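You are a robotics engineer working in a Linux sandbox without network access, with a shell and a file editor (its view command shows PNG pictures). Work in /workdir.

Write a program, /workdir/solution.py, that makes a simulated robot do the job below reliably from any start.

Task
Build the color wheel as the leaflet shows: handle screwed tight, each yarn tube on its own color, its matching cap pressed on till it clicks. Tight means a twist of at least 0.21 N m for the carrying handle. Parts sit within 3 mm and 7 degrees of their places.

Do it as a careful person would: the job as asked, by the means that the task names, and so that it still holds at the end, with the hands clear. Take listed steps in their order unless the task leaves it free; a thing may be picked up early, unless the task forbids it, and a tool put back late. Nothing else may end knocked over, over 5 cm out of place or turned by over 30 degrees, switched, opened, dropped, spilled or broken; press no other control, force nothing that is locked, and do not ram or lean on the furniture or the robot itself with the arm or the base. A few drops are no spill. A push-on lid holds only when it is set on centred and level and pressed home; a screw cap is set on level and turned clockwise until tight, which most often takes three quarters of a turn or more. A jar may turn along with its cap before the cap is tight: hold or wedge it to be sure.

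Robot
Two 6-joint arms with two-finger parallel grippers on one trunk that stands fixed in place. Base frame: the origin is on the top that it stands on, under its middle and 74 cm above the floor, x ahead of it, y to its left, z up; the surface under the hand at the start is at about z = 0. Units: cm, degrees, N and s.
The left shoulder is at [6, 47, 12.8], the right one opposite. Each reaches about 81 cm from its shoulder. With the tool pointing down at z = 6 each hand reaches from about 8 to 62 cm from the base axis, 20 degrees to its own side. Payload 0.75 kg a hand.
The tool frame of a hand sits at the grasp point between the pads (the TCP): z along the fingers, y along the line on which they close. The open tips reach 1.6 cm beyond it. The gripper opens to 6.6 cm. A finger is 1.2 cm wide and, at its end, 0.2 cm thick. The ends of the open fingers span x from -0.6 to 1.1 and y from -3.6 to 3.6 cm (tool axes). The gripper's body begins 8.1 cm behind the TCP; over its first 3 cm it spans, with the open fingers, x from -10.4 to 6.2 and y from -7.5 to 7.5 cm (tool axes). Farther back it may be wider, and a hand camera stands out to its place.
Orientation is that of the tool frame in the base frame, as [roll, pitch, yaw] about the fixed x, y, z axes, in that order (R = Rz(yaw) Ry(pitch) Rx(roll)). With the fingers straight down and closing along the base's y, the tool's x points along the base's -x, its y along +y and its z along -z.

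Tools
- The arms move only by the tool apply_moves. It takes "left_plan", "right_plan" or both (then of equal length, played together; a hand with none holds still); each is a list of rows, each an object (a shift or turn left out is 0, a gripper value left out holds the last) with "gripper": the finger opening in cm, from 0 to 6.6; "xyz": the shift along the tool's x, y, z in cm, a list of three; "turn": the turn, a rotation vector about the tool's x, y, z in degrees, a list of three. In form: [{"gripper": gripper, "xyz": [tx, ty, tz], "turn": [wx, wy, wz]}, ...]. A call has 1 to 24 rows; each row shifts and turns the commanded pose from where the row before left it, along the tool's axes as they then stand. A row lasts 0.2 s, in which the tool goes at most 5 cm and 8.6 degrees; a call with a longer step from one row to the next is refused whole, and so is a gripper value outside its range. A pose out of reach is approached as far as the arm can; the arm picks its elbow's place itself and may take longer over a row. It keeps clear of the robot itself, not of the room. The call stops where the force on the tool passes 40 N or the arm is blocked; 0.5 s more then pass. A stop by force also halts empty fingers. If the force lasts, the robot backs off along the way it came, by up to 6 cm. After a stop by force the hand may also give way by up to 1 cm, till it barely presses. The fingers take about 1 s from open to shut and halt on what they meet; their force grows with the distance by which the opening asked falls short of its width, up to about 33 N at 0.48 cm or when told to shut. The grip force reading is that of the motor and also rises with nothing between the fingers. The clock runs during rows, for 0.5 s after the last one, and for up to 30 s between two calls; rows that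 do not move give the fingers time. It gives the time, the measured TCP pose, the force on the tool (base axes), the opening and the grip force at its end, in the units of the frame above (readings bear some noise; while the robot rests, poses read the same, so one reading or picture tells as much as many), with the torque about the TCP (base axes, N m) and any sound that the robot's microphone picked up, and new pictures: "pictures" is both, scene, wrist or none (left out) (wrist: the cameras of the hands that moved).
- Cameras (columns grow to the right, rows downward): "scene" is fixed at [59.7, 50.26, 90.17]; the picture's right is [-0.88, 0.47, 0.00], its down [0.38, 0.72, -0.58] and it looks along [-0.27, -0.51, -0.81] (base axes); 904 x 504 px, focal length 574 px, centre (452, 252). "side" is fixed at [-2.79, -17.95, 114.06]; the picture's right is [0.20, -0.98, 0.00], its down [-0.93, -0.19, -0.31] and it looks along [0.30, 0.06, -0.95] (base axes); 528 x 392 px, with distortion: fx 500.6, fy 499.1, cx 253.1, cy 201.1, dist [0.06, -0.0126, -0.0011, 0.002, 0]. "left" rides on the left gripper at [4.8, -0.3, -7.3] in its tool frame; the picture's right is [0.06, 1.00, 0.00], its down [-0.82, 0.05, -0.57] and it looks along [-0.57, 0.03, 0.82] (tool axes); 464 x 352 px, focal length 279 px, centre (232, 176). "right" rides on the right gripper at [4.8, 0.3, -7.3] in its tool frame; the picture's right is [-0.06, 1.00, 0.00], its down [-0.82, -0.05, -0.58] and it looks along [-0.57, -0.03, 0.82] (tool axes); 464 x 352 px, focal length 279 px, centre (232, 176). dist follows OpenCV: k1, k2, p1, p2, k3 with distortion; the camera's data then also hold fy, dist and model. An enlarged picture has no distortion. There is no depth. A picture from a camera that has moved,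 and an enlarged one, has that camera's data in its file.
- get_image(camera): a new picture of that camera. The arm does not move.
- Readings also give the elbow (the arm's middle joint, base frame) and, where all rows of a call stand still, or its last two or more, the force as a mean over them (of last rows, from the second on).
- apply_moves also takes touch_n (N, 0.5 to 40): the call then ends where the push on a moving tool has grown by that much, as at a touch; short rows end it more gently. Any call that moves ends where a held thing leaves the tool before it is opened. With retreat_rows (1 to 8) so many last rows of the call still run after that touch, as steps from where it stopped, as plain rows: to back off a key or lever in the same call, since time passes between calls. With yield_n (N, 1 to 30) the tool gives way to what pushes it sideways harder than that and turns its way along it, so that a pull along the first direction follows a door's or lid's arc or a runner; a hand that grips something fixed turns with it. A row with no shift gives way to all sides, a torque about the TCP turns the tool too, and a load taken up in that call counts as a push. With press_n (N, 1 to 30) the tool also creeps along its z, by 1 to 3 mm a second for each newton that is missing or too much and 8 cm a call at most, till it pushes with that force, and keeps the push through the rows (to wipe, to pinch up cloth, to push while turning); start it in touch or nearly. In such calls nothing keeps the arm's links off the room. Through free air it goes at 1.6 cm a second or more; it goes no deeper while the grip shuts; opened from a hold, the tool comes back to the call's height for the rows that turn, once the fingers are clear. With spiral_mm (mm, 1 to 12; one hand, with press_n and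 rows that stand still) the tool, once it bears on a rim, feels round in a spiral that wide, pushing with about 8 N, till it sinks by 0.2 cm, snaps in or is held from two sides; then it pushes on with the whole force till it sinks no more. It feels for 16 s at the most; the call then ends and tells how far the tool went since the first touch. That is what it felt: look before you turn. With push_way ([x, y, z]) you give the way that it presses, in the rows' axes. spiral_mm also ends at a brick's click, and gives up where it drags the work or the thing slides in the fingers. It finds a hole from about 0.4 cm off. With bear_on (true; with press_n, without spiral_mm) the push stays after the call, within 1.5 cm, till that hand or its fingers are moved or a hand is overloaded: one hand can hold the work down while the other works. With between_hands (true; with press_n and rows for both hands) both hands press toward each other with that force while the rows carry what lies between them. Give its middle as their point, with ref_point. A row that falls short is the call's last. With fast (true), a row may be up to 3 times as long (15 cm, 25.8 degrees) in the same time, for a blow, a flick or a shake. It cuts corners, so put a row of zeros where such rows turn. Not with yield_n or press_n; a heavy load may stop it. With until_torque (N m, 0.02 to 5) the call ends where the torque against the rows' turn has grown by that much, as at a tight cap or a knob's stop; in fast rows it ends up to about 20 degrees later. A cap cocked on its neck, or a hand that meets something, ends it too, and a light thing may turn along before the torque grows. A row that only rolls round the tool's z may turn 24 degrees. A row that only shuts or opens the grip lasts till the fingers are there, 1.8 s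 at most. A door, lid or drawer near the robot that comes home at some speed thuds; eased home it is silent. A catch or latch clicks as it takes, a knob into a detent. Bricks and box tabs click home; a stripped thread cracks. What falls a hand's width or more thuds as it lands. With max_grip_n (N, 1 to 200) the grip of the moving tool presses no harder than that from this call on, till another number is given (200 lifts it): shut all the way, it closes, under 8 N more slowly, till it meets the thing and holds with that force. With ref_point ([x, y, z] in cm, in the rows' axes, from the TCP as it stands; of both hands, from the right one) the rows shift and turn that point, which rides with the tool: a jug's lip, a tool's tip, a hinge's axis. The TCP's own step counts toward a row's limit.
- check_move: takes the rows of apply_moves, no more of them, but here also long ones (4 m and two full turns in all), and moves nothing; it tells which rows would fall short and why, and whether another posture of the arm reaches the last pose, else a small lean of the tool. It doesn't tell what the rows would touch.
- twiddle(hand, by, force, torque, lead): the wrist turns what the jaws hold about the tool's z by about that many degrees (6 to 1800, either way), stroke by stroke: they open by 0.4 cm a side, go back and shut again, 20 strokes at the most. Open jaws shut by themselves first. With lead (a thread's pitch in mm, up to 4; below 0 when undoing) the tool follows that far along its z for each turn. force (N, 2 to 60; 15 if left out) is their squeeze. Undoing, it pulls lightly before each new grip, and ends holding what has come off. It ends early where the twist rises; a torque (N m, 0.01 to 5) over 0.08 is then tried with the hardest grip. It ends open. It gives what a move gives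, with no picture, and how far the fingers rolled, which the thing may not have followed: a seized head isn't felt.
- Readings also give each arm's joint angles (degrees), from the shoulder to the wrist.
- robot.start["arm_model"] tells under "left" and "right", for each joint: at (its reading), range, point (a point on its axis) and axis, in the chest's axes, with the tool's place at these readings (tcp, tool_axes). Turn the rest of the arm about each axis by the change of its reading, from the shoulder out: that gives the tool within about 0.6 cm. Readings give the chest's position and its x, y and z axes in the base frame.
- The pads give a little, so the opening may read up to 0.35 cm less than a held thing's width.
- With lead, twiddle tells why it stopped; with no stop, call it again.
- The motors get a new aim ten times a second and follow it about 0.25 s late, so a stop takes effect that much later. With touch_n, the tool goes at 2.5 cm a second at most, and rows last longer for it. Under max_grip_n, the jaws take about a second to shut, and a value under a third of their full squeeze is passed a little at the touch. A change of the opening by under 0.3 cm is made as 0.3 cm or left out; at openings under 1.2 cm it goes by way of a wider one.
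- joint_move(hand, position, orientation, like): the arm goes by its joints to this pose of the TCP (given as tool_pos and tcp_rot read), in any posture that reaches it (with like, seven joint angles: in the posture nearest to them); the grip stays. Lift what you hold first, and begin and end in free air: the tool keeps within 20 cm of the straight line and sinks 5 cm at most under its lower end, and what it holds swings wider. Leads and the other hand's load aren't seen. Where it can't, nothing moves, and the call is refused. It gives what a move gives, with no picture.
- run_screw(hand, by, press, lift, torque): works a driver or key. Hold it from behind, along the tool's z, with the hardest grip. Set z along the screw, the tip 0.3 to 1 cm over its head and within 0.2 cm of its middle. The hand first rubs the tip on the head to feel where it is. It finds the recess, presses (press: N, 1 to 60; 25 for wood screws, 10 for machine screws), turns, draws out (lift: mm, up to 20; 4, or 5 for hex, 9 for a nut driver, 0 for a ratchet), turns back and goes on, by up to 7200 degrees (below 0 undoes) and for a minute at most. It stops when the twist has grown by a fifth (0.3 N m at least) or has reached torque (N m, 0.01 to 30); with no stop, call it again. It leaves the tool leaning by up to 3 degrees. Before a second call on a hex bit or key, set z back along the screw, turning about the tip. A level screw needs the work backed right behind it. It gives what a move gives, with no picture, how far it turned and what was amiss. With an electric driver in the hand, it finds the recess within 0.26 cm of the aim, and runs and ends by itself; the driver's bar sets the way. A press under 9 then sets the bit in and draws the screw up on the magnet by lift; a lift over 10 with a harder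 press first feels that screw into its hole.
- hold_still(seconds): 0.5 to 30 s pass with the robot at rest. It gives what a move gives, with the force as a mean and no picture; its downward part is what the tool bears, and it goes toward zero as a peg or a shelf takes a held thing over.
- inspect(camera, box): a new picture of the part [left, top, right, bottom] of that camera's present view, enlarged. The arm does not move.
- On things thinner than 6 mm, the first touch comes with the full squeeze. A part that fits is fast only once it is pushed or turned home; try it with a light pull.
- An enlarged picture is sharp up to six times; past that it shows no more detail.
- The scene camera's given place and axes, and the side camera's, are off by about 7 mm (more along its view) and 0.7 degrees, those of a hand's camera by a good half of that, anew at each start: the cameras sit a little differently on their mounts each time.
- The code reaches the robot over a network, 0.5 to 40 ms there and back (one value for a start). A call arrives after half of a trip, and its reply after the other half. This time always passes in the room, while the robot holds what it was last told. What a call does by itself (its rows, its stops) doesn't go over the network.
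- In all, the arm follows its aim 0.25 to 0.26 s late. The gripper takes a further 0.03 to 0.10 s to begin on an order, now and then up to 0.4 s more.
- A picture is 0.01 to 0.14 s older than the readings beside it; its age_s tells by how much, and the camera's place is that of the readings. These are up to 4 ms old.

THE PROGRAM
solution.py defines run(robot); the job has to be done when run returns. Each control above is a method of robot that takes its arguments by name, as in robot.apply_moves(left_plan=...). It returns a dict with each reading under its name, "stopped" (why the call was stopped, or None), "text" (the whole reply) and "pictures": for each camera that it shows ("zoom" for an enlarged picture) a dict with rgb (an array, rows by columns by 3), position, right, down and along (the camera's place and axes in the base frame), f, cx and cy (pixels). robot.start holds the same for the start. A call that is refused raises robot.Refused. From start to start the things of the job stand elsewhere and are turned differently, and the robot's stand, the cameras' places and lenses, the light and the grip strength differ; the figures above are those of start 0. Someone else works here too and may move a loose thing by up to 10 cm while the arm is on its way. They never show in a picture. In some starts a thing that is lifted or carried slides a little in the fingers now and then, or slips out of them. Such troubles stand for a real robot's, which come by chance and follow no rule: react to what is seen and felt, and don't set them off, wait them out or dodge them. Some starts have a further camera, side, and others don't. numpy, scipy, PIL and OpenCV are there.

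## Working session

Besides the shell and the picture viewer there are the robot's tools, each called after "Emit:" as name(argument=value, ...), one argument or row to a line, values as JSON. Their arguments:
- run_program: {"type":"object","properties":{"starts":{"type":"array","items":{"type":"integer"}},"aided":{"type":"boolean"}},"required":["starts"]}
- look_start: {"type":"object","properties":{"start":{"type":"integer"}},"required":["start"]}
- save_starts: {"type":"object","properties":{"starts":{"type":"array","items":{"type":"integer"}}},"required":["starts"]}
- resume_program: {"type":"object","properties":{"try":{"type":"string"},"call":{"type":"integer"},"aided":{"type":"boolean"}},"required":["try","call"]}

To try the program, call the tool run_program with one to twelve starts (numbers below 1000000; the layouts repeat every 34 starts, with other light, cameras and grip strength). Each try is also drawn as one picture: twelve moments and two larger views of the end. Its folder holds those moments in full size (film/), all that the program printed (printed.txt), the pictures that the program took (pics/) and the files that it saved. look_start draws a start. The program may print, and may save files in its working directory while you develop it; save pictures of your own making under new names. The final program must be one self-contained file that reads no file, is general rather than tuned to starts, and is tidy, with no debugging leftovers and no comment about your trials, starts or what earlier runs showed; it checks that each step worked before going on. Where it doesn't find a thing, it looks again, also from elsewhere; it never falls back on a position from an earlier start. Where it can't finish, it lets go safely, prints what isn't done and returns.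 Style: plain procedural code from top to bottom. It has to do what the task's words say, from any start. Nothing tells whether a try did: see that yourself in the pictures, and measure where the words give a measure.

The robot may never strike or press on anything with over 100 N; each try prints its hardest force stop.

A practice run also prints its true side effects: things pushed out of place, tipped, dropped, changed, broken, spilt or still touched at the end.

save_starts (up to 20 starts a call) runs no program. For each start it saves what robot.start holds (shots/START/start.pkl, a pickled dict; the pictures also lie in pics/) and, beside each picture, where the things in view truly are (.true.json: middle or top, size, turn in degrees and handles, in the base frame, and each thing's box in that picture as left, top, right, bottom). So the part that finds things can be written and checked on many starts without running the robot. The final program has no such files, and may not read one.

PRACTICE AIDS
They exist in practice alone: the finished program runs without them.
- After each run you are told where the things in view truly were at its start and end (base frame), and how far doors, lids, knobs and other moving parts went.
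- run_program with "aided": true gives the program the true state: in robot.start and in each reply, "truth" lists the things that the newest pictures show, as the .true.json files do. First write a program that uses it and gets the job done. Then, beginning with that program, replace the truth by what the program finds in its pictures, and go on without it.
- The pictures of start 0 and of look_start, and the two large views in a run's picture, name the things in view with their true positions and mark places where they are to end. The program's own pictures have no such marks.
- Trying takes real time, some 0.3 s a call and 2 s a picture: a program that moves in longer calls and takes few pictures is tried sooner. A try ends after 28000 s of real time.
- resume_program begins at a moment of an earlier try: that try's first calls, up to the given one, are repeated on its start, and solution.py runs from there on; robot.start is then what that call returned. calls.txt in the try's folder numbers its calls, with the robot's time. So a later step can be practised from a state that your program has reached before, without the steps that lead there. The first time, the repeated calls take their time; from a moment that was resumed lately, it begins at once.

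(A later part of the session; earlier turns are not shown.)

```bash
cd /workdir; cat src/40_wheel.py src/50_parts.py
```

```text
# ---------------------------------------------------------------- the wheel base
#
# The wheel's pose is its middle (x, y) and the heading of its red sector.

WHEEL_RADIUS, WHEEL_TOP, RING_CIRCLE = 10.5, 1.0, 6.2
POST_TOP, STUD_TOP = 7.1, 8.5


def wheel_pattern():
    """Points on the sectors' edges, with the outward normal and the sector's number."""
    rows = []
    for k in range(6):
        for angle in np.linspace(-26, 26, 14):
            rows.append([*10.27 * direction(angle - 60 * k), *direction(angle - 60 * k), k])
        for angle in np.linspace(-22, 22, 6):
            rows.append([*3.59 * direction(angle - 60 * k), *-direction(angle - 60 * k), k])
        for side in (-1, 1):
            line = rot_z(side * 28.75 - 60 * k)
            rows += [[*r * line[:, 0], *side * line[:, 1], k] for r in np.linspace(4, 9.9, 10)]
    rows = np.array(rows)
    return rows[:, :3], rows[:, 3:6], rows[:, 6].astype(int)


SECTOR_POINTS, SECTOR_NORMALS, SECTOR_NUMBERS = wheel_pattern()


def on_wheel(wheel, points, z=WHEEL_TOP):
    return np.asarray(points) @ rot_z(wheel[2]).T + at_height(wheel, z)


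def spot_wheel(view, around, half):
    """The wheel's rough pose from the run of its colors, and the share of it that showed."""
    cell = 0.35
    grid = level_grid(around, half + WHEEL_RADIUS, cell, WHEEL_TOP)
    labels = sample(color_labels(view), project(view, grid), nearest=True, outside=-1)
    phase = np.where(labels >= 0, np.exp(1j * np.radians(60 * labels)), 0)
    disc = level_grid((0, 0), WHEEL_RADIUS, cell, 0)
    r = np.hypot(disc[..., 0], disc[..., 1])
    template = np.exp(1j * np.arctan2(disc[..., 1], disc[..., 0])) * ((r > 3.6) & (r < 10.3))
    match = fftconvolve(phase, template[::-1, ::-1], 'same') / np.abs(template).sum()
    best = np.unravel_index(np.abs(match).argmax(), match.shape)
    return np.array([*grid[best][:2], np.degrees(np.angle(match[best]))]), abs(match[best])


def sector_edges(view, wheel, reach):
    """Sector edges found near where the pose puts them: pattern points, pixels and normals."""
    outward = SECTOR_NORMALS @ rot_z(wheel[2]).T
    pixels, normals = image_normals(view, on_wheel(wheel, SECTOR_POINTS), np.cross(outward, UP), outward)
    whiteness = cv2.GaussianBlur(view.rgb.min(2).astype(np.float32), (0, 0), 0.6)
    found, rise = strongest_rise(whiteness, pixels, normals, reach)
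    inside = sample(color_labels(view), found - 2.5 * normals, nearest=True, outside=-1)
    good = in_picture(view, found, 4) & (rise > 10) & (inside == SECTOR_NUMBERS)
    return SECTOR_POINTS[good], found[good], normals[good]


def edge_misses(view, wheel, edges):
    points, found, normals = edges
    return ((project(view, on_wheel(wheel, points)) - found) * normals).sum(1)


def match_pattern(view, around):
    """Sector edges and the wheel's rough pose in a view whose own pose is still uncertain."""
    wheel, share = spot_wheel(view, around, 12)
    if share < 0.3:
        return None
    for reach in (10, 6, 3, 2):
        edges = sector_edges(view, wheel, reach)
        if len(edges[0]) < 90:
            return None
        fit = least_squares(lambda x: edge_misses(moved_view(view, x), wheel, edges), np.zeros(6),
                            loss='cauchy', f_scale=reach / 8, max_nfev=12)
        view = moved_view(view, fit.x)
    return (edges, wheel) if np.median(np.abs(fit.fun)) < 0.6 else None


def solve_calibration(arms, sightings, wheel):
    """Fit both arms' errors and the wheel's pose to all sightings; gives each one's median miss."""
    size = len(ERROR_SPREAD)

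    def misses(x):
        errors = {arm.name: x[k * size:(k + 1) * size] * ERROR_SPREAD for k, arm in enumerate(arms)}
        for view, _ in sightings:
            apply_calibration(view, errors[view.hand])
        return [edge_misses(view, x[-3:], edges) for view, edges in sightings]

    def residuals(x):
        return np.concatenate([np.concatenate(misses(x)) / 0.9, x[:-3]])

    x = np.concatenate([arm.error / ERROR_SPREAD for arm in arms] + [wheel])
    x = least_squares(residuals, x, max_nfev=8).x
    x = least_squares(residuals, x, loss='soft_l1', f_scale=1.0, max_nfev=12).x
    for k, arm in enumerate(arms):
        arm.error = x[k * size:(k + 1) * size] * ERROR_SPREAD
        update_pose(arm)
    return x[-3:], [np.median(np.abs(m)) for m in misses(x)]


def telling_postures(arm, wheel, count, allowed):
    """Postures that look at the wheel and together tell most about the arm's errors."""
    rng = np.random.default_rng(0)
    middle = at_height(wheel, WHEEL_TOP)
    marks = middle + 10 * np.array([direction(a) for a in range(0, 360, 60)])
    options = []
    for _ in range(4000):
        gaze = rot_z(rng.uniform(-180, 180)) @ rot_y(180 + rng.uniform(0, 45)) @ rot_z(rng.uniform(-180, 180))
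        axes = gaze @ rot_y(35)
        place = middle - 2 * gaze[:, 0] - rng.uniform(24, 34) * gaze[:, 2]
        q = joints_for(arm, place - axes @ CAMERA_PLACE[arm.name], axes)
        if comfortable(q) and abs(q[5]) < 150 and allowed(q):
            options.append(q)
            if len(options) == 70:
                break

    def seen(q, error):
        place, axes = hand_camera(arm.name, error, q + error[:6])
        local = (marks - place) @ axes
        return (280 * (1 + error[15]) * local[:, :2] / local[:, 2:]).ravel()

    slopes = [np.stack([seen(q, e) - seen(q, 0 * e) for e in np.diag(ERROR_SPREAD)], 1) / 0.4 for q in options]
    known, chosen = np.eye(len(ERROR_SPREAD)), []
    while options and len(chosen) < count:
        best = int(np.argmax([np.linalg.slogdet(known + s.T @ s)[1] for s in slopes]))
        slope = slopes.pop(best)
        known += slope.T @ slope
        chosen.append(options.pop(best))
    return sorted(chosen, key=lambda q: q[5])



# ---------------------------------------------------------------- the parts and their poses
#
# A part's z axis points up when it is in place; the plate's x axis points at one of its holes.
# Shapes are coaxial cylinders: radius, lower end, upper end.

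BODY = {'tube': [(1.25, -4.75, 4.75)], 'cap': [(1.55, -0.8, 0.8)], 'spacer': [(1.5, -2.1, 2.1)],
        'handle': [(1.3, -3.3, 1.6), (1.6, 1.6, 3.3)], 'plate': [(9.4, -1.0, -0.4), (1.6, -0.4, 1.0)]}
VISIBLE = {**BODY, 'spacer': [(1.47, -2.07, 2.07)], 'tube': [(1.08, -4.35, 3.98)], 'cap': [(1.545, -0.8, 0.68)],
           'handle': [(1.3, -3.3, 1.35), (1.57, 1.95, 3.2)]}
HOLE_RADIUS, PLATE_APOTHEM, PLATE_FACE = 1.305, 8.33, -0.4
FINGER_OUTLINE = np.array([[x, y, z] for z, xs, ys in ((1.75, (-0.35, 0.9), (0.0, 0.35)), (-3, (-2.1, 2.2), (0.35, 2.7)),
                                                       (-5, (-2.95, 2.95), (0.5, 3.2))) for x in xs for y in ys])


def new_part(kind, color, p=None, axes=None):
    """A part; while it is lost it has no pose but a last place. Shunned are the grasps that have failed on it."""
    return Record(kind=kind, color=color, name=kind if color is None else f'{color} {kind}', p=p, axes=axes,
                  done=False, fastened=False, oriented=False, mendings=0, last=None, shunned=[], false_leads=[])


def axes_along(up):
    return turn_onto(UP, unit(up))


def circle(radius, z, angles):
    """Points, tangents and outward directions round a circle."""
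    a = np.radians(angles)
    outward = np.stack([np.cos(a), np.sin(a), 0 * a], 1)
    return radius * outward + z * UP, np.cross(UP, outward), outward


def cylinder_edges(radius, low, high, eye):
    """Edges of a cylinder as seen from eye: points, tangents, outward ways and whether on the outline."""
    apart = math.hypot(eye[0], eye[1])
    half = math.degrees(math.acos(radius / apart)) if apart > radius else 0
    angles = np.arange(-177, 180, 6.)
    side_seen = np.abs(angles) < half
    pieces = []
    for z, sign in ((low, -1), (high, 1)):
        face_seen = (eye[2] - z) * sign > 0
        points, tangents, outward = circle(radius, z, heading(eye) + angles)
        keep = side_seen | face_seen
        pieces.append([x[keep] for x in (points, tangents, outward + sign * UP, side_seen ^ face_seen)])
    heights = np.arange(low + 0.15, high - 0.1, 0.25)[:, None]
    for side in (-half, half) if half > 20 else ():
        outward = direction(heading(eye) + side) + 0 * heights
        pieces.append([radius * outward + heights * UP, UP + 0 * heights, outward, heights[:, 0] < np.inf])
    return pieces


def plate_edges(eye):
    pieces = []
    for k in range(6):
        middle = RING_CIRCLE * direction(60 * k)
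        points, tangents, outward = circle(HOLE_RADIUS, PLATE_FACE, np.arange(0, 360, 15.))
        pieces.append([points + middle, tangents, -outward, outward @ (eye - middle) > 0])
        along = np.linspace(-3.8, 3.8, 12)[:, None]
        out, way = direction(60 * k) + 0 * along, direction(60 * k + 90) + 0 * along
        pieces.append([PLATE_APOTHEM * out + along * way + PLATE_FACE * UP, way, out, out @ eye < PLATE_APOTHEM + 3])
    points, tangents, outward = circle(*BODY['plate'][1][::2], np.arange(0, 360, 10.))
    return pieces + [[points, tangents, outward, points[:, 0] > np.inf]]


def cylinder_gaps(local, radius, low, high):
    """Signed distance of points (in a cylinder's own frame) from its surface."""
    side = np.hypot(local[..., 0], local[..., 1]) - radius
    end = np.abs(local[..., 2] - (low + high) / 2) - (high - low) / 2
    return np.hypot(np.maximum(side, 0), np.maximum(end, 0)) + np.minimum(np.maximum(side, end), 0)


def sight_blocked(eye, points, radius, low, high):
    """Whether the lines from eye to the points pass through a cylinder; all in its own frame."""
    d = points - eye
    a = np.maximum((d[..., :2] ** 2).sum(-1), 1e-9)
    nearest = -(d[..., :2] @ eye[:2]) / a
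    depth = np.sqrt(np.maximum(nearest ** 2 - (eye[:2] @ eye[:2] - radius ** 2) / a, 0))
    climb = np.where(np.abs(d[..., 2]) < 1e-9, 1e-9, d[..., 2])
    ends = (low - eye[2]) / climb, (high - eye[2]) / climb
    enter = np.maximum(np.maximum(nearest - depth, np.minimum(*ends)), 0)
    return enter < np.minimum(np.minimum(nearest + depth, np.maximum(*ends)), 1)


def hidden_by(part, eye, points, grow=0.0, shapes=BODY):
    eye, points = (eye - part.p) @ part.axes, (points - part.p) @ part.axes
    return np.any([sight_blocked(eye, points, r + grow, low - grow, high + grow)
                   for r, low, high in shapes[part.kind]], 0)


def open_area(view):
    """The pixels that the camera's own fingers leave free."""
    if view.free is None:
        view.free = np.ones(view.rgb.shape[:2], np.uint8)
        for side in (-1, 1) if view.hand else ():
            corners = (FINGER_OUTLINE + [0, view.width / 2 - 0.08, 0]) * [1, side, 1]
            pixels = project(view, view.tool[0] + corners @ view.tool[1].T)
            cv2.fillConvexPoly(view.free, cv2.convexHull(np.round(pixels).astype(np.int32)), 0)
    return view.free


def likeness(view, part):
    """How much each pixel looks like the part's material, from 0 to 1."""
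    key = part.color or part.kind
    if key not in view.likeness:
        hue, saturation, value = np.moveaxis(hsv_of(view), -1, 0)
        if part.color:
            near = np.exp(-(wrap(hue - HUES[COLORS.index(part.color)]) / HUE_WIDTHS[COLORS.index(part.color)]) ** 4)
            image = near * np.clip((saturation - 0.1) / 0.6, 0, 1) * np.clip(value / 0.15, 0, 1)
        elif part.kind == 'plate':
            image = np.exp(-(wrap(hue - 35) / 15) ** 4) * np.clip((saturation - 0.07) / 0.2, 0, 1)
        else:
            image = np.clip(np.log(0.75 / (value + 0.02)) / 1.4, 0, 1)
        view.likeness[key] = cv2.GaussianBlur(image.astype(np.float32), (0, 0), 0.7)
    return view.likeness[key]


def strongest_change(view, pixels, normals, reach):
    """The nearest strong change of color along each normal, whichever way it goes."""
    steps = np.arange(-reach - 1, reach + 1.01, 0.5)
    profile = sample(smoothed(view), pixels[:, None] + steps[None, :, None] * normals[:, None])
    change = np.linalg.norm(profile[:, 2:] - profile[:, :-2], axis=-1)
    best = (change * np.exp(-0.5 * (steps[1:-1] / reach) ** 2))[:, 1:-1].argmax(1) + 1
    before, peak, after = (change[np.arange(len(pixels)), best + k] for k in (-1, 0, 1))
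    shift = np.clip(0.5 * (before - after) / np.minimum(before - 2 * peak + after, -1e-6), -1, 1)
    return pixels + (steps[1:-1][best] + 0.5 * shift)[:, None] * normals, peak * (peak >= np.maximum(before, after))


def find_edges(view, part, reach, others):
    """Edges of a part within reach cm of its pose: its own points, their pixels, normals and how many were sought."""
    eye = (view.place - part.p) @ part.axes
    pieces = plate_edges(eye) if part.kind == 'plate' else [
        piece for shape in VISIBLE[part.kind] for piece in cylinder_edges(*shape, eye)]
    local, tangents, outward, outline = (np.concatenate(x) for x in zip(*pieces))
    points = part.p + local @ part.axes.T
    pixels, normals = image_normals(view, points, tangents @ part.axes.T, outward @ part.axes.T)
    keep = in_picture(view, pixels, 4) & (sample(open_area(view), pixels, True, 0) > 0)
    if part.kind == 'plate':
        keep &= ~sight_blocked(eye, local, 1.7, -0.3, 0.9) | (local[:, 2] > 0)
    else:
        keep &= ~hidden_by(part, view.place, points, -0.03, VISIBLE)
    for other in others:
        keep &= ~hidden_by(other, view.place, points, 0.1)
    if part.kind == 'tube':     # at a grazing angle the wall mirrors and hides the yarn
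        keep &= (np.abs(unit(eye - local)[:, 2]) < 0.88) | (local[:, 2] * np.sign(eye[2]) > 3.3)
    if part.kind == 'handle':   # a cone joins its shaft and knob
        keep &= np.abs(local[:, 2] - 1.65) > 0.35
    exact = reach < 0.12 and part.kind != 'tube'
    keep &= outline | (exact and part.kind in ('cap', 'plate'))
    if keep.sum() < 3:
        return np.zeros((0, 3)), np.zeros((0, 2)), np.zeros((0, 2)), 0
    local, pixels, normals = local[keep], pixels[keep], normals[keep]
    reach = max(2, round(reach * view.f / norm(eye)))
    if exact:
        found, rise = strongest_change(view, pixels, normals, reach)
        good = rise > 0.025
    else:
        found, rise = strongest_rise(-likeness(view, part), pixels, normals, reach)
        good = rise > 0.04
    good &= sample(open_area(view), found, True, 0) > 0
    return local[good], found[good], normals[good], len(local)


def softened(misses, reach):
    """Misses weighted so that the far ones count for little."""
    return 0.5 * np.sign(misses) * np.sqrt(np.log1p((4 * misses / reach) ** 2))


def fit_pose(part, views, others=(), reaches=(0.8, 0.4, 0.2, 0.1, 0.06), belief=None):
    """Move a part's pose onto its edges in the views; gives the share of them that agree with it.

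    belief(p, axes) gives the weighted misses of what else is known about the pose."""
    share = 0.0
    for reach in reaches:
        edges = [find_edges(view, part, reach, others) for view in views]
        if sum(len(e[0]) for e in edges) < 15:
            return 0.0
        scales = [norm(view.place - part.p) / view.f for view in views]

        def pose(x):
            return part.p + x[:3], turn_matrix(x[3:] * 10) @ part.axes

        def misses(x):
            p, axes = pose(x)
            return np.concatenate([((project(view, p + local @ axes.T) - found) * normals).sum(1) * scale
                                   for view, scale, (local, found, normals, _) in zip(views, scales, edges)])

        def residuals(x):
            return np.concatenate([softened(misses(x), reach), x / 1.5, belief(*pose(x)) if belief else []])

        x = least_squares(residuals, np.zeros(6), max_nfev=10).x
        share = (np.abs(misses(x)) < 0.05 + max(scales)).sum() / sum(e[3] for e in edges)
        part.p, part.axes = pose(x)
    return share


def presence(part, views, others):
    """The share of a part's outline along which its color does end, roughly where its pose says."""
    hits, sought = 0, 0
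    for view in views:
        local, found, _, count = find_edges(view, part, 0.3, others)
        misses = np.linalg.norm(project(view, part.p + local @ part.axes.T) - found, axis=1)
        hits, sought = hits + (misses < 1 + 0.13 * view.f / norm(view.place - part.p)).sum(), sought + count
    return hits / (sought + 3)
```

```bash
cd /workdir; cat src/55_room.py src/60_start.py
```

```text
# ---------------------------------------------------------------- keeping clear of things
#
# Fixtures are shaped like the parts, with boxes (two opposite corners) besides the cylinders.

BODY.update({
    'wheel': [(WHEEL_RADIUS, 0, WHEEL_TOP), (1.0, 0, STUD_TOP)],
    'pole': [(5.5, -2, 80)],
    'arm base': [(11.5, 0, 9), (7.0, 0, 17)],
    'board': [((-13.5, -13.9, 0), (13.5, 13.9, 0.8))],
    'racks': [((1.5, -10.1, 0), (11.8, 10.1, 2.8))],
    'pegs': [((-3.8, -11, 0), (3.8, 3, 1.6)), ((-8.3, 9.3, 0), (-6.7, 10.9, 2.4)), ((6.5, 9.6, 0), (7.5, 10.6, 2.4))],
    'leaflet': [((0, -21.1, -12), (14, 21.1, 30.2))],
    'unseen things': [((-10, -90, 0), (90, 90, 11.5))],
    'unseen leaflet': [((0, -60, -5), (20, 60, 45))],
})
FINGER_LEVELS = np.array([[1.6, -0.3, 0.8, 0.1, 0.25], [0, -1.0, 1.3, 0.15, 1.05],        # z, x range, y range
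                          [-2.5, -1.8, 2.0, 0.4, 2.15], [-5, -2.85, 2.85, 0.7, 3.05], [-7, -2.85, 2.85, 0.7, 3.2]])
HAND_BALLS = np.array([[x, y, -8.6, 2.1] for x in (-1.4, 1.4) for y in np.linspace(-6.3, 6.3, 7)]
                      + [[x, y, z, 2.2] for x in (-10.1, -7.6, -5.1) for y in (-1.9, 1.9) for z in (-9.6, -12.2)]
                      + [[4.6, y, z, 2.0] for y in (-0.8, 0.8) for z in (-8.2, -10.2)]
                      + [[0, 0, z, 5.2] for z in (-13, -16.5)])


def hand_balls(width):
    """Balls (x, y, z, radius) in the tool frame that cover the fingers and the hand's body."""
    levels = np.array([[np.interp(-z, -FINGER_LEVELS[:, 0], column) for column in FINGER_LEVELS.T]
                       for z in (1.6, 0.9, 0.1, -0.8, -1.8, -2.9, -4, -5, -6.2)])
    fingers = [[x, side * (width / 2 + y), z, 0.1] for z, x0, x1, y0, y1 in levels for side in (-1, 1)
               for x, y in ((x0, y0), (x1, y0), (x0, y1), ((x0 + x1) / 2, y1), (x1, y1))]
    return np.vstack([fingers, HAND_BALLS])


def held_balls(held):
    rims = [circle(radius, z, np.linspace(0, 360, 8 if radius < 3 else 30, endpoint=False))[0]
            for radius, low, high in BODY[held.part.kind] for z in np.linspace(low, high, 2 + int((high - low) / 2))]
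    points = held.p + np.vstack(rims) @ held.axes.T
    return np.hstack([points, np.full((len(points), 1), 0.15)])


def balls_at(arm, postures, balls):
    """Centres (a row for each posture) and radii of the hand's balls and the forearm's."""
    centres = []
    for q in postures:
        elbow, wrist, tcp, axes = skeleton(q)
        centres.append(np.vstack([tcp + balls[:, :3] @ axes.T, np.linspace(wrist, elbow, 7)]))
    return shoulder_of(arm) + np.array(centres), np.append(balls[:, 3], [4.8] * 7)


def carried_balls(arm, width=None):
    balls = hand_balls(arm.width if width is None else width)
    return np.vstack([balls, held_balls(arm.held)]) if arm.held else balls


def box_gaps(local, low, high):
    beyond = np.maximum(low - local, local - high)
    return np.linalg.norm(np.maximum(beyond, 0), axis=-1) + np.minimum(beyond.max(-1), 0)


def gaps_to(thing, points):
    local = (points - thing.p) @ thing.axes
    return np.min([cylinder_gaps(local, *shape) if len(shape) == 3 else box_gaps(local, *shape)
                   for shape in BODY[thing.kind]], 0)


def obstacles(world, without=()):
    held = [arm.held.part for arm in world.arms if arm.held]
    return [thing for thing in world.fixtures + world.parts
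            if thing.p is not None and not any(thing is other for other in (*without, *held))]


def clearance(world, arm, postures, balls, without=()):
    """The room that is left round the arm in each posture; fingertips may come close to what is flat."""
    centres, radii = balls_at(arm, postures, balls)
    flat_bonus = 0.5 * (radii < 0.12)
    gaps = centres[..., 2] + flat_bonus
    for thing in obstacles(world, without):
        near = ((centres - thing.p) ** 2).sum(-1) < (18 if thing.kind in VISIBLE else 200) ** 2
        if near.any():
            bonus = np.broadcast_to(flat_bonus, near.shape)[near] if thing.kind in ('board', 'pegs') else 0
            gaps[near] = np.minimum(gaps[near], gaps_to(thing, centres[near]) + bonus)
    return (gaps - radii).min(1)


def room_between_arms(arm, postures, others=None):
    """The least distance from the arm in these postures to the other arm, in its present or the given ones."""
    mine, my_radii = balls_at(arm, postures, carried_balls(arm)[::2])
    theirs, their_radii = balls_at(arm.other, others or [arm.other.q], carried_balls(arm.other)[::2])
    apart = cdist(mine.reshape(-1, 3), theirs.reshape(-1, 3))
    return (apart - np.tile(my_radii, len(mine))[:, None] - np.tile(their_radii, len(theirs))).min()


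# ---------------------------------------------------------------- finding a way

def joint_line(a, b):
    return list(np.linspace(a, b, 2 + int(np.abs(b - a).max() / 3)))


def ways_out(arm, q):
    """Paths that raise the hand from a posture by more and more."""
    p, axes = pose_at(arm, q)
    ways = [[q]]
    for rise in (3, 7, 12):
        path = straight_path(arm, p + rise * UP, axes, q)
        if path and comfortable(path[-1], 0):
            ways.append([q] + path)
    for way in (ways[0], ways[-1]):
        last = way[-1]
        raised = last + np.array([0, -14, 0, 0, 0, 0]), last + np.array([0, -26, 14, 0, 0, 0])
        folded = np.array([last[0], *PARKED[1:5], last[5]])
        ways += [way + joint_line(last, end)[1:] for end in (*raised, folded) if comfortable(end, 0)]
    return ways


def plan_path(world, arm, goal, balls, shun_other):
    """The shortest of some raised paths to a posture that keeps clear of everything, or None."""
    ends = np.array([arm.p, pose_at(arm, goal)[0]])
    room_at_ends = np.minimum(clearance(world, arm, [arm.q, goal], balls), 3) - 0.3
    apart = min(2.5, room_between_arms(arm, [arm.q]) - 0.3)

    def clear(path):
        places = np.array([pose_at(arm, q)[0] for q in path])
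        needed = np.minimum((room_at_ends + 0.2 * cdist(places, ends)).min(1), 2.2)
        return (np.all(clearance(world, arm, path, balls) > needed)
                and (not shun_other or room_between_arms(arm, path[::2]) > apart))

    def length(way):
        return sum(np.abs((b - a) * [1, 1, 0.6, 0.4, 0.4, 0.3]).max() for a, b in zip(way, way[1:]))

    outs, ins = ([(way, length(way)) for way in ways_out(arm, q) if clear(way)] for q in (arm.q, goal))
    pairs = [(out_length + in_length + length([out[-1], into[-1]]), out, into)
             for out, out_length in outs for into, in_length in ins]
    for _, out, into in sorted(pairs, key=lambda pair: pair[0]):
        middle = joint_line(out[-1], into[-1])
        if clear(middle):
            return out[1:] + middle[1:] + into[-2::-1]
    return None


def travel(world, arm, goal, width=None, make_way=True):
    """Take the arm to a posture; the other arm parks if it is in the way and may give way."""
    balls = carried_balls(arm, max(arm.width, width or 0))
    path = plan_path(world, arm, goal, balls, not make_way)
    if path is None:
        raise Trouble(f'no clear way for the {arm.name} arm')
    if make_way and min(room_between_arms(arm, path[::2]) + 4, room_between_arms(arm, [goal])) < 9:
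        park(world, arm.other)
    step, turn = (5, 12) if arm.held else (7, 16)
    follow(arm, path, step, turn, grip=width, rest=1)


def park(world, arm):
    if np.abs(arm.q - PARKED).max() > 3:
        travel(world, arm, PARKED, make_way=False)


def view_postures(arm, target, distances, tilts, step=20):
    """Postures in which the hand's camera has the target in the part of its picture above the fingers."""
    for azimuth in range(0, 360, step):
        for tilt in tilts:
            gaze = rot_z(azimuth) @ rot_y(180 + tilt)
            for roll in range(0, 360, 30):
                axes = gaze @ rot_z(roll) @ rot_y(23)
                for distance in distances:
                    place = target - distance * gaze[:, 2]
                    q = joints_for(arm, place - axes @ CAMERA_PLACE[arm.name], axes)
                    if comfortable(q):
                        yield q, place


def best_view(world, arm, target, distances, tilts, cost=None, others=None):
    """The cheapest view posture that has room; with others, also beside these postures of the other arm."""
    options = [(np.abs(q - arm.q).max() / 150 + 0.5 * strain(q) + (cost(place) if cost else 0), q)
               for q, place in view_postures(arm, target, distances, tilts)]
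    balls = hand_balls(OPEN)
    for _, q in sorted(options, key=lambda option: option[0]):
        if clearance(world, arm, [q], balls)[0] > 2.2 and (not others or room_between_arms(arm, [q], others) > 4.5):
            return q
    return None


def closeup(arm, target, half):
    """An enlarged view that reaches half cm to either side of the target."""
    place, axes = hand_camera(arm.name, arm.error, arm.q)
    given = arm.first_picture
    local = (target - place) @ axes
    size = np.array(given['rgb'].shape[1::-1])
    reach = size / 2 * np.clip(given['f'] * half / local[2] / (size[1] / 2), 1 / 6, 1)
    middle = np.clip(size / 2 + given['f'] * local[:2] / local[2], reach, size - reach)
    reply = arm.robot.inspect(camera=arm.name, box=[*(middle - reach).tolist(), *(middle + reach).tolist()])
    return hand_view(arm, reply['pictures']['zoom'])


# ---------------------------------------------------------------- getting one's bearings

def fixture(kind, p, axes=np.eye(3)):
    return new_part(kind, None, np.array(p, float), axes)


def new_world(robot):
    left, right = new_arm(robot, 'left'), new_arm(robot, 'right')
    left.other, right.other = right, left
    parts = [new_part(kind, None) for kind in ('spacer', 'plate', 'handle')]
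    parts += [new_part(kind, color) for kind in ('tube', 'cap') for color in TUBE_ORDER]
    fixtures = [fixture('pole', (0, 0, 0), rot_y(-17)), fixture('unseen things', (0, 0, 0)),
                fixture('unseen leaflet', (48, 0, 0), rot_y(20))]
    fixtures += [fixture('arm base', at_height(shoulder, 0)) for shoulder in SHOULDER.values()]
    return Record(robot=robot, arms=[left, right], parts=parts, fixtures=fixtures, wheel=None,
                  spacer=parts[0], plate=parts[1], handle=parts[2], strays=[], wheel_lost=False, rng=np.random.default_rng(0))


def free_arms(world):
    return [arm for arm in world.arms if not arm.held]


def scene_view(world):
    return as_view(world.robot.get_image(camera='scene')['pictures']['scene'])


def rough_wheel(world):
    """The wheel's rough pose, from the first view that shows enough of it."""
    def views():
        yield scene_view(world)
        yield from map(look, world.arms)
        for arm in world.arms:
            park(world, arm)
        yield scene_view(world)
        yield from survey(world, 4, np.array([28, 0, 0]))

    for view in views():
        wheel, share = spot_wheel(view, (28, 0), 25)
        if share > 0.35:
            return wheel
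    raise Trouble('the wheel base is nowhere to be seen')


def calibrate(world):
    """Find the errors of both arms and their cameras from views of the wheel."""
    for arm in world.arms:
        arm.error = np.zeros(len(ERROR_SPREAD))
        update_pose(arm)
    wheel, sightings = rough_wheel(world), []
    for arm in world.arms:
        park(world, arm.other)

        def allowed(q):
            return clearance(world, arm, [q], hand_balls(OPEN))[0] > 3.5

        for q in telling_postures(arm, wheel, 8, allowed):
            travel(world, arm, q)
            view = look(arm)
            match = match_pattern(view, wheel)
            if match:
                sightings.append((view, match[0]))
                wheel = match[1]
    if min(sum(view.hand == arm.name for view, _ in sightings) for arm in world.arms) < 5:
        raise Trouble('too few views showed the wheel')
    world.wheel, misses = solve_calibration(world.arms, sightings, wheel)
    if max(misses) > 1.5:
        raise Trouble('the views of the wheel do not agree')
    for arm in world.arms:
        arm.balance[:] = white_balance([view for view, _ in sightings if view.hand == arm.name])
    for view, _ in sightings:
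        view.hsv = None
    return [view for view, _ in sightings]


def overview_postures(world, arm, count):
    """Random postures that look down on the table from high up."""
    side, found = np.sign(SHOULDER[arm.name][1]), []
    for _ in range(6 * count):
        lean = world.rng.normal(0, 14, 2)
        axes = turn_matrix([*lean, 0]) @ tool_down(world.rng.uniform(0, 360), -20)
        place = world.rng.uniform((12, -4, 34), (44, 56, 46)) * [1, side, 1]
        q = joints_for(arm, place - axes @ CAMERA_PLACE[arm.name], axes)
        if comfortable(q) and abs(q[5]) < 140:
            found.append(q)
    return [q for q, room in zip(found, clearance(world, arm, found, hand_balls(OPEN))) if room > 3][:count]


def coverage(view, cells):
    """How well a view shows each of these points."""
    sight = cells - view.place
    shown = (sample(open_area(view), project(view, cells), True, 0) > 0) & (sight @ view.axes[:, 2] > 5)
    return shown * np.minimum(1, 44 / np.linalg.norm(sight, axis=1)) ** 2 * np.clip(-unit(sight)[:, 2] * 3 - 1.5, 0, 1)


def survey(world, count, around=None, earlier=()):
    """Take count views that, with the earlier ones, best cover the table or the part of it round a point."""
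    cells = level_grid((33, 0), 60, 4, 3).reshape(-1, 3)
    cells = cells[(cells[:, 0] > 8) & (cells[:, 0] < 58)]
    need = np.where(cells[:, 1] > 0, 1.5, 1.0) if around is None else np.exp(-cdist(cells, [around])[:, 0] / 8)
    for view in earlier:
        need = need * 0.75 ** coverage(view, cells)
    options, chosen = [], []
    for arm in free_arms(world):
        sample_view = hand_view(arm, arm.first_picture)
        sample_view.width = OPEN
        open_area(sample_view)
        for q in overview_postures(world, arm, 200):
            sample_view.place, sample_view.axes = hand_camera(arm.name, arm.error, q)
            options.append((arm, q, coverage(sample_view, cells)))
    for _ in range(count):
        arm, q, shown = options.pop(int(np.argmax([need @ option[2] for option in options])))
        need = need * 0.45 ** shown
        chosen.append((arm, q))
    views = []
    for arm in world.arms[::-1]:
        postures = [q for owner, q in chosen if owner is arm]
        while postures:
            travel(world, arm, postures.pop(int(np.argmin([norm(q - arm.q) for q in postures]))), OPEN)
            views.append(look(arm))
    return views
```

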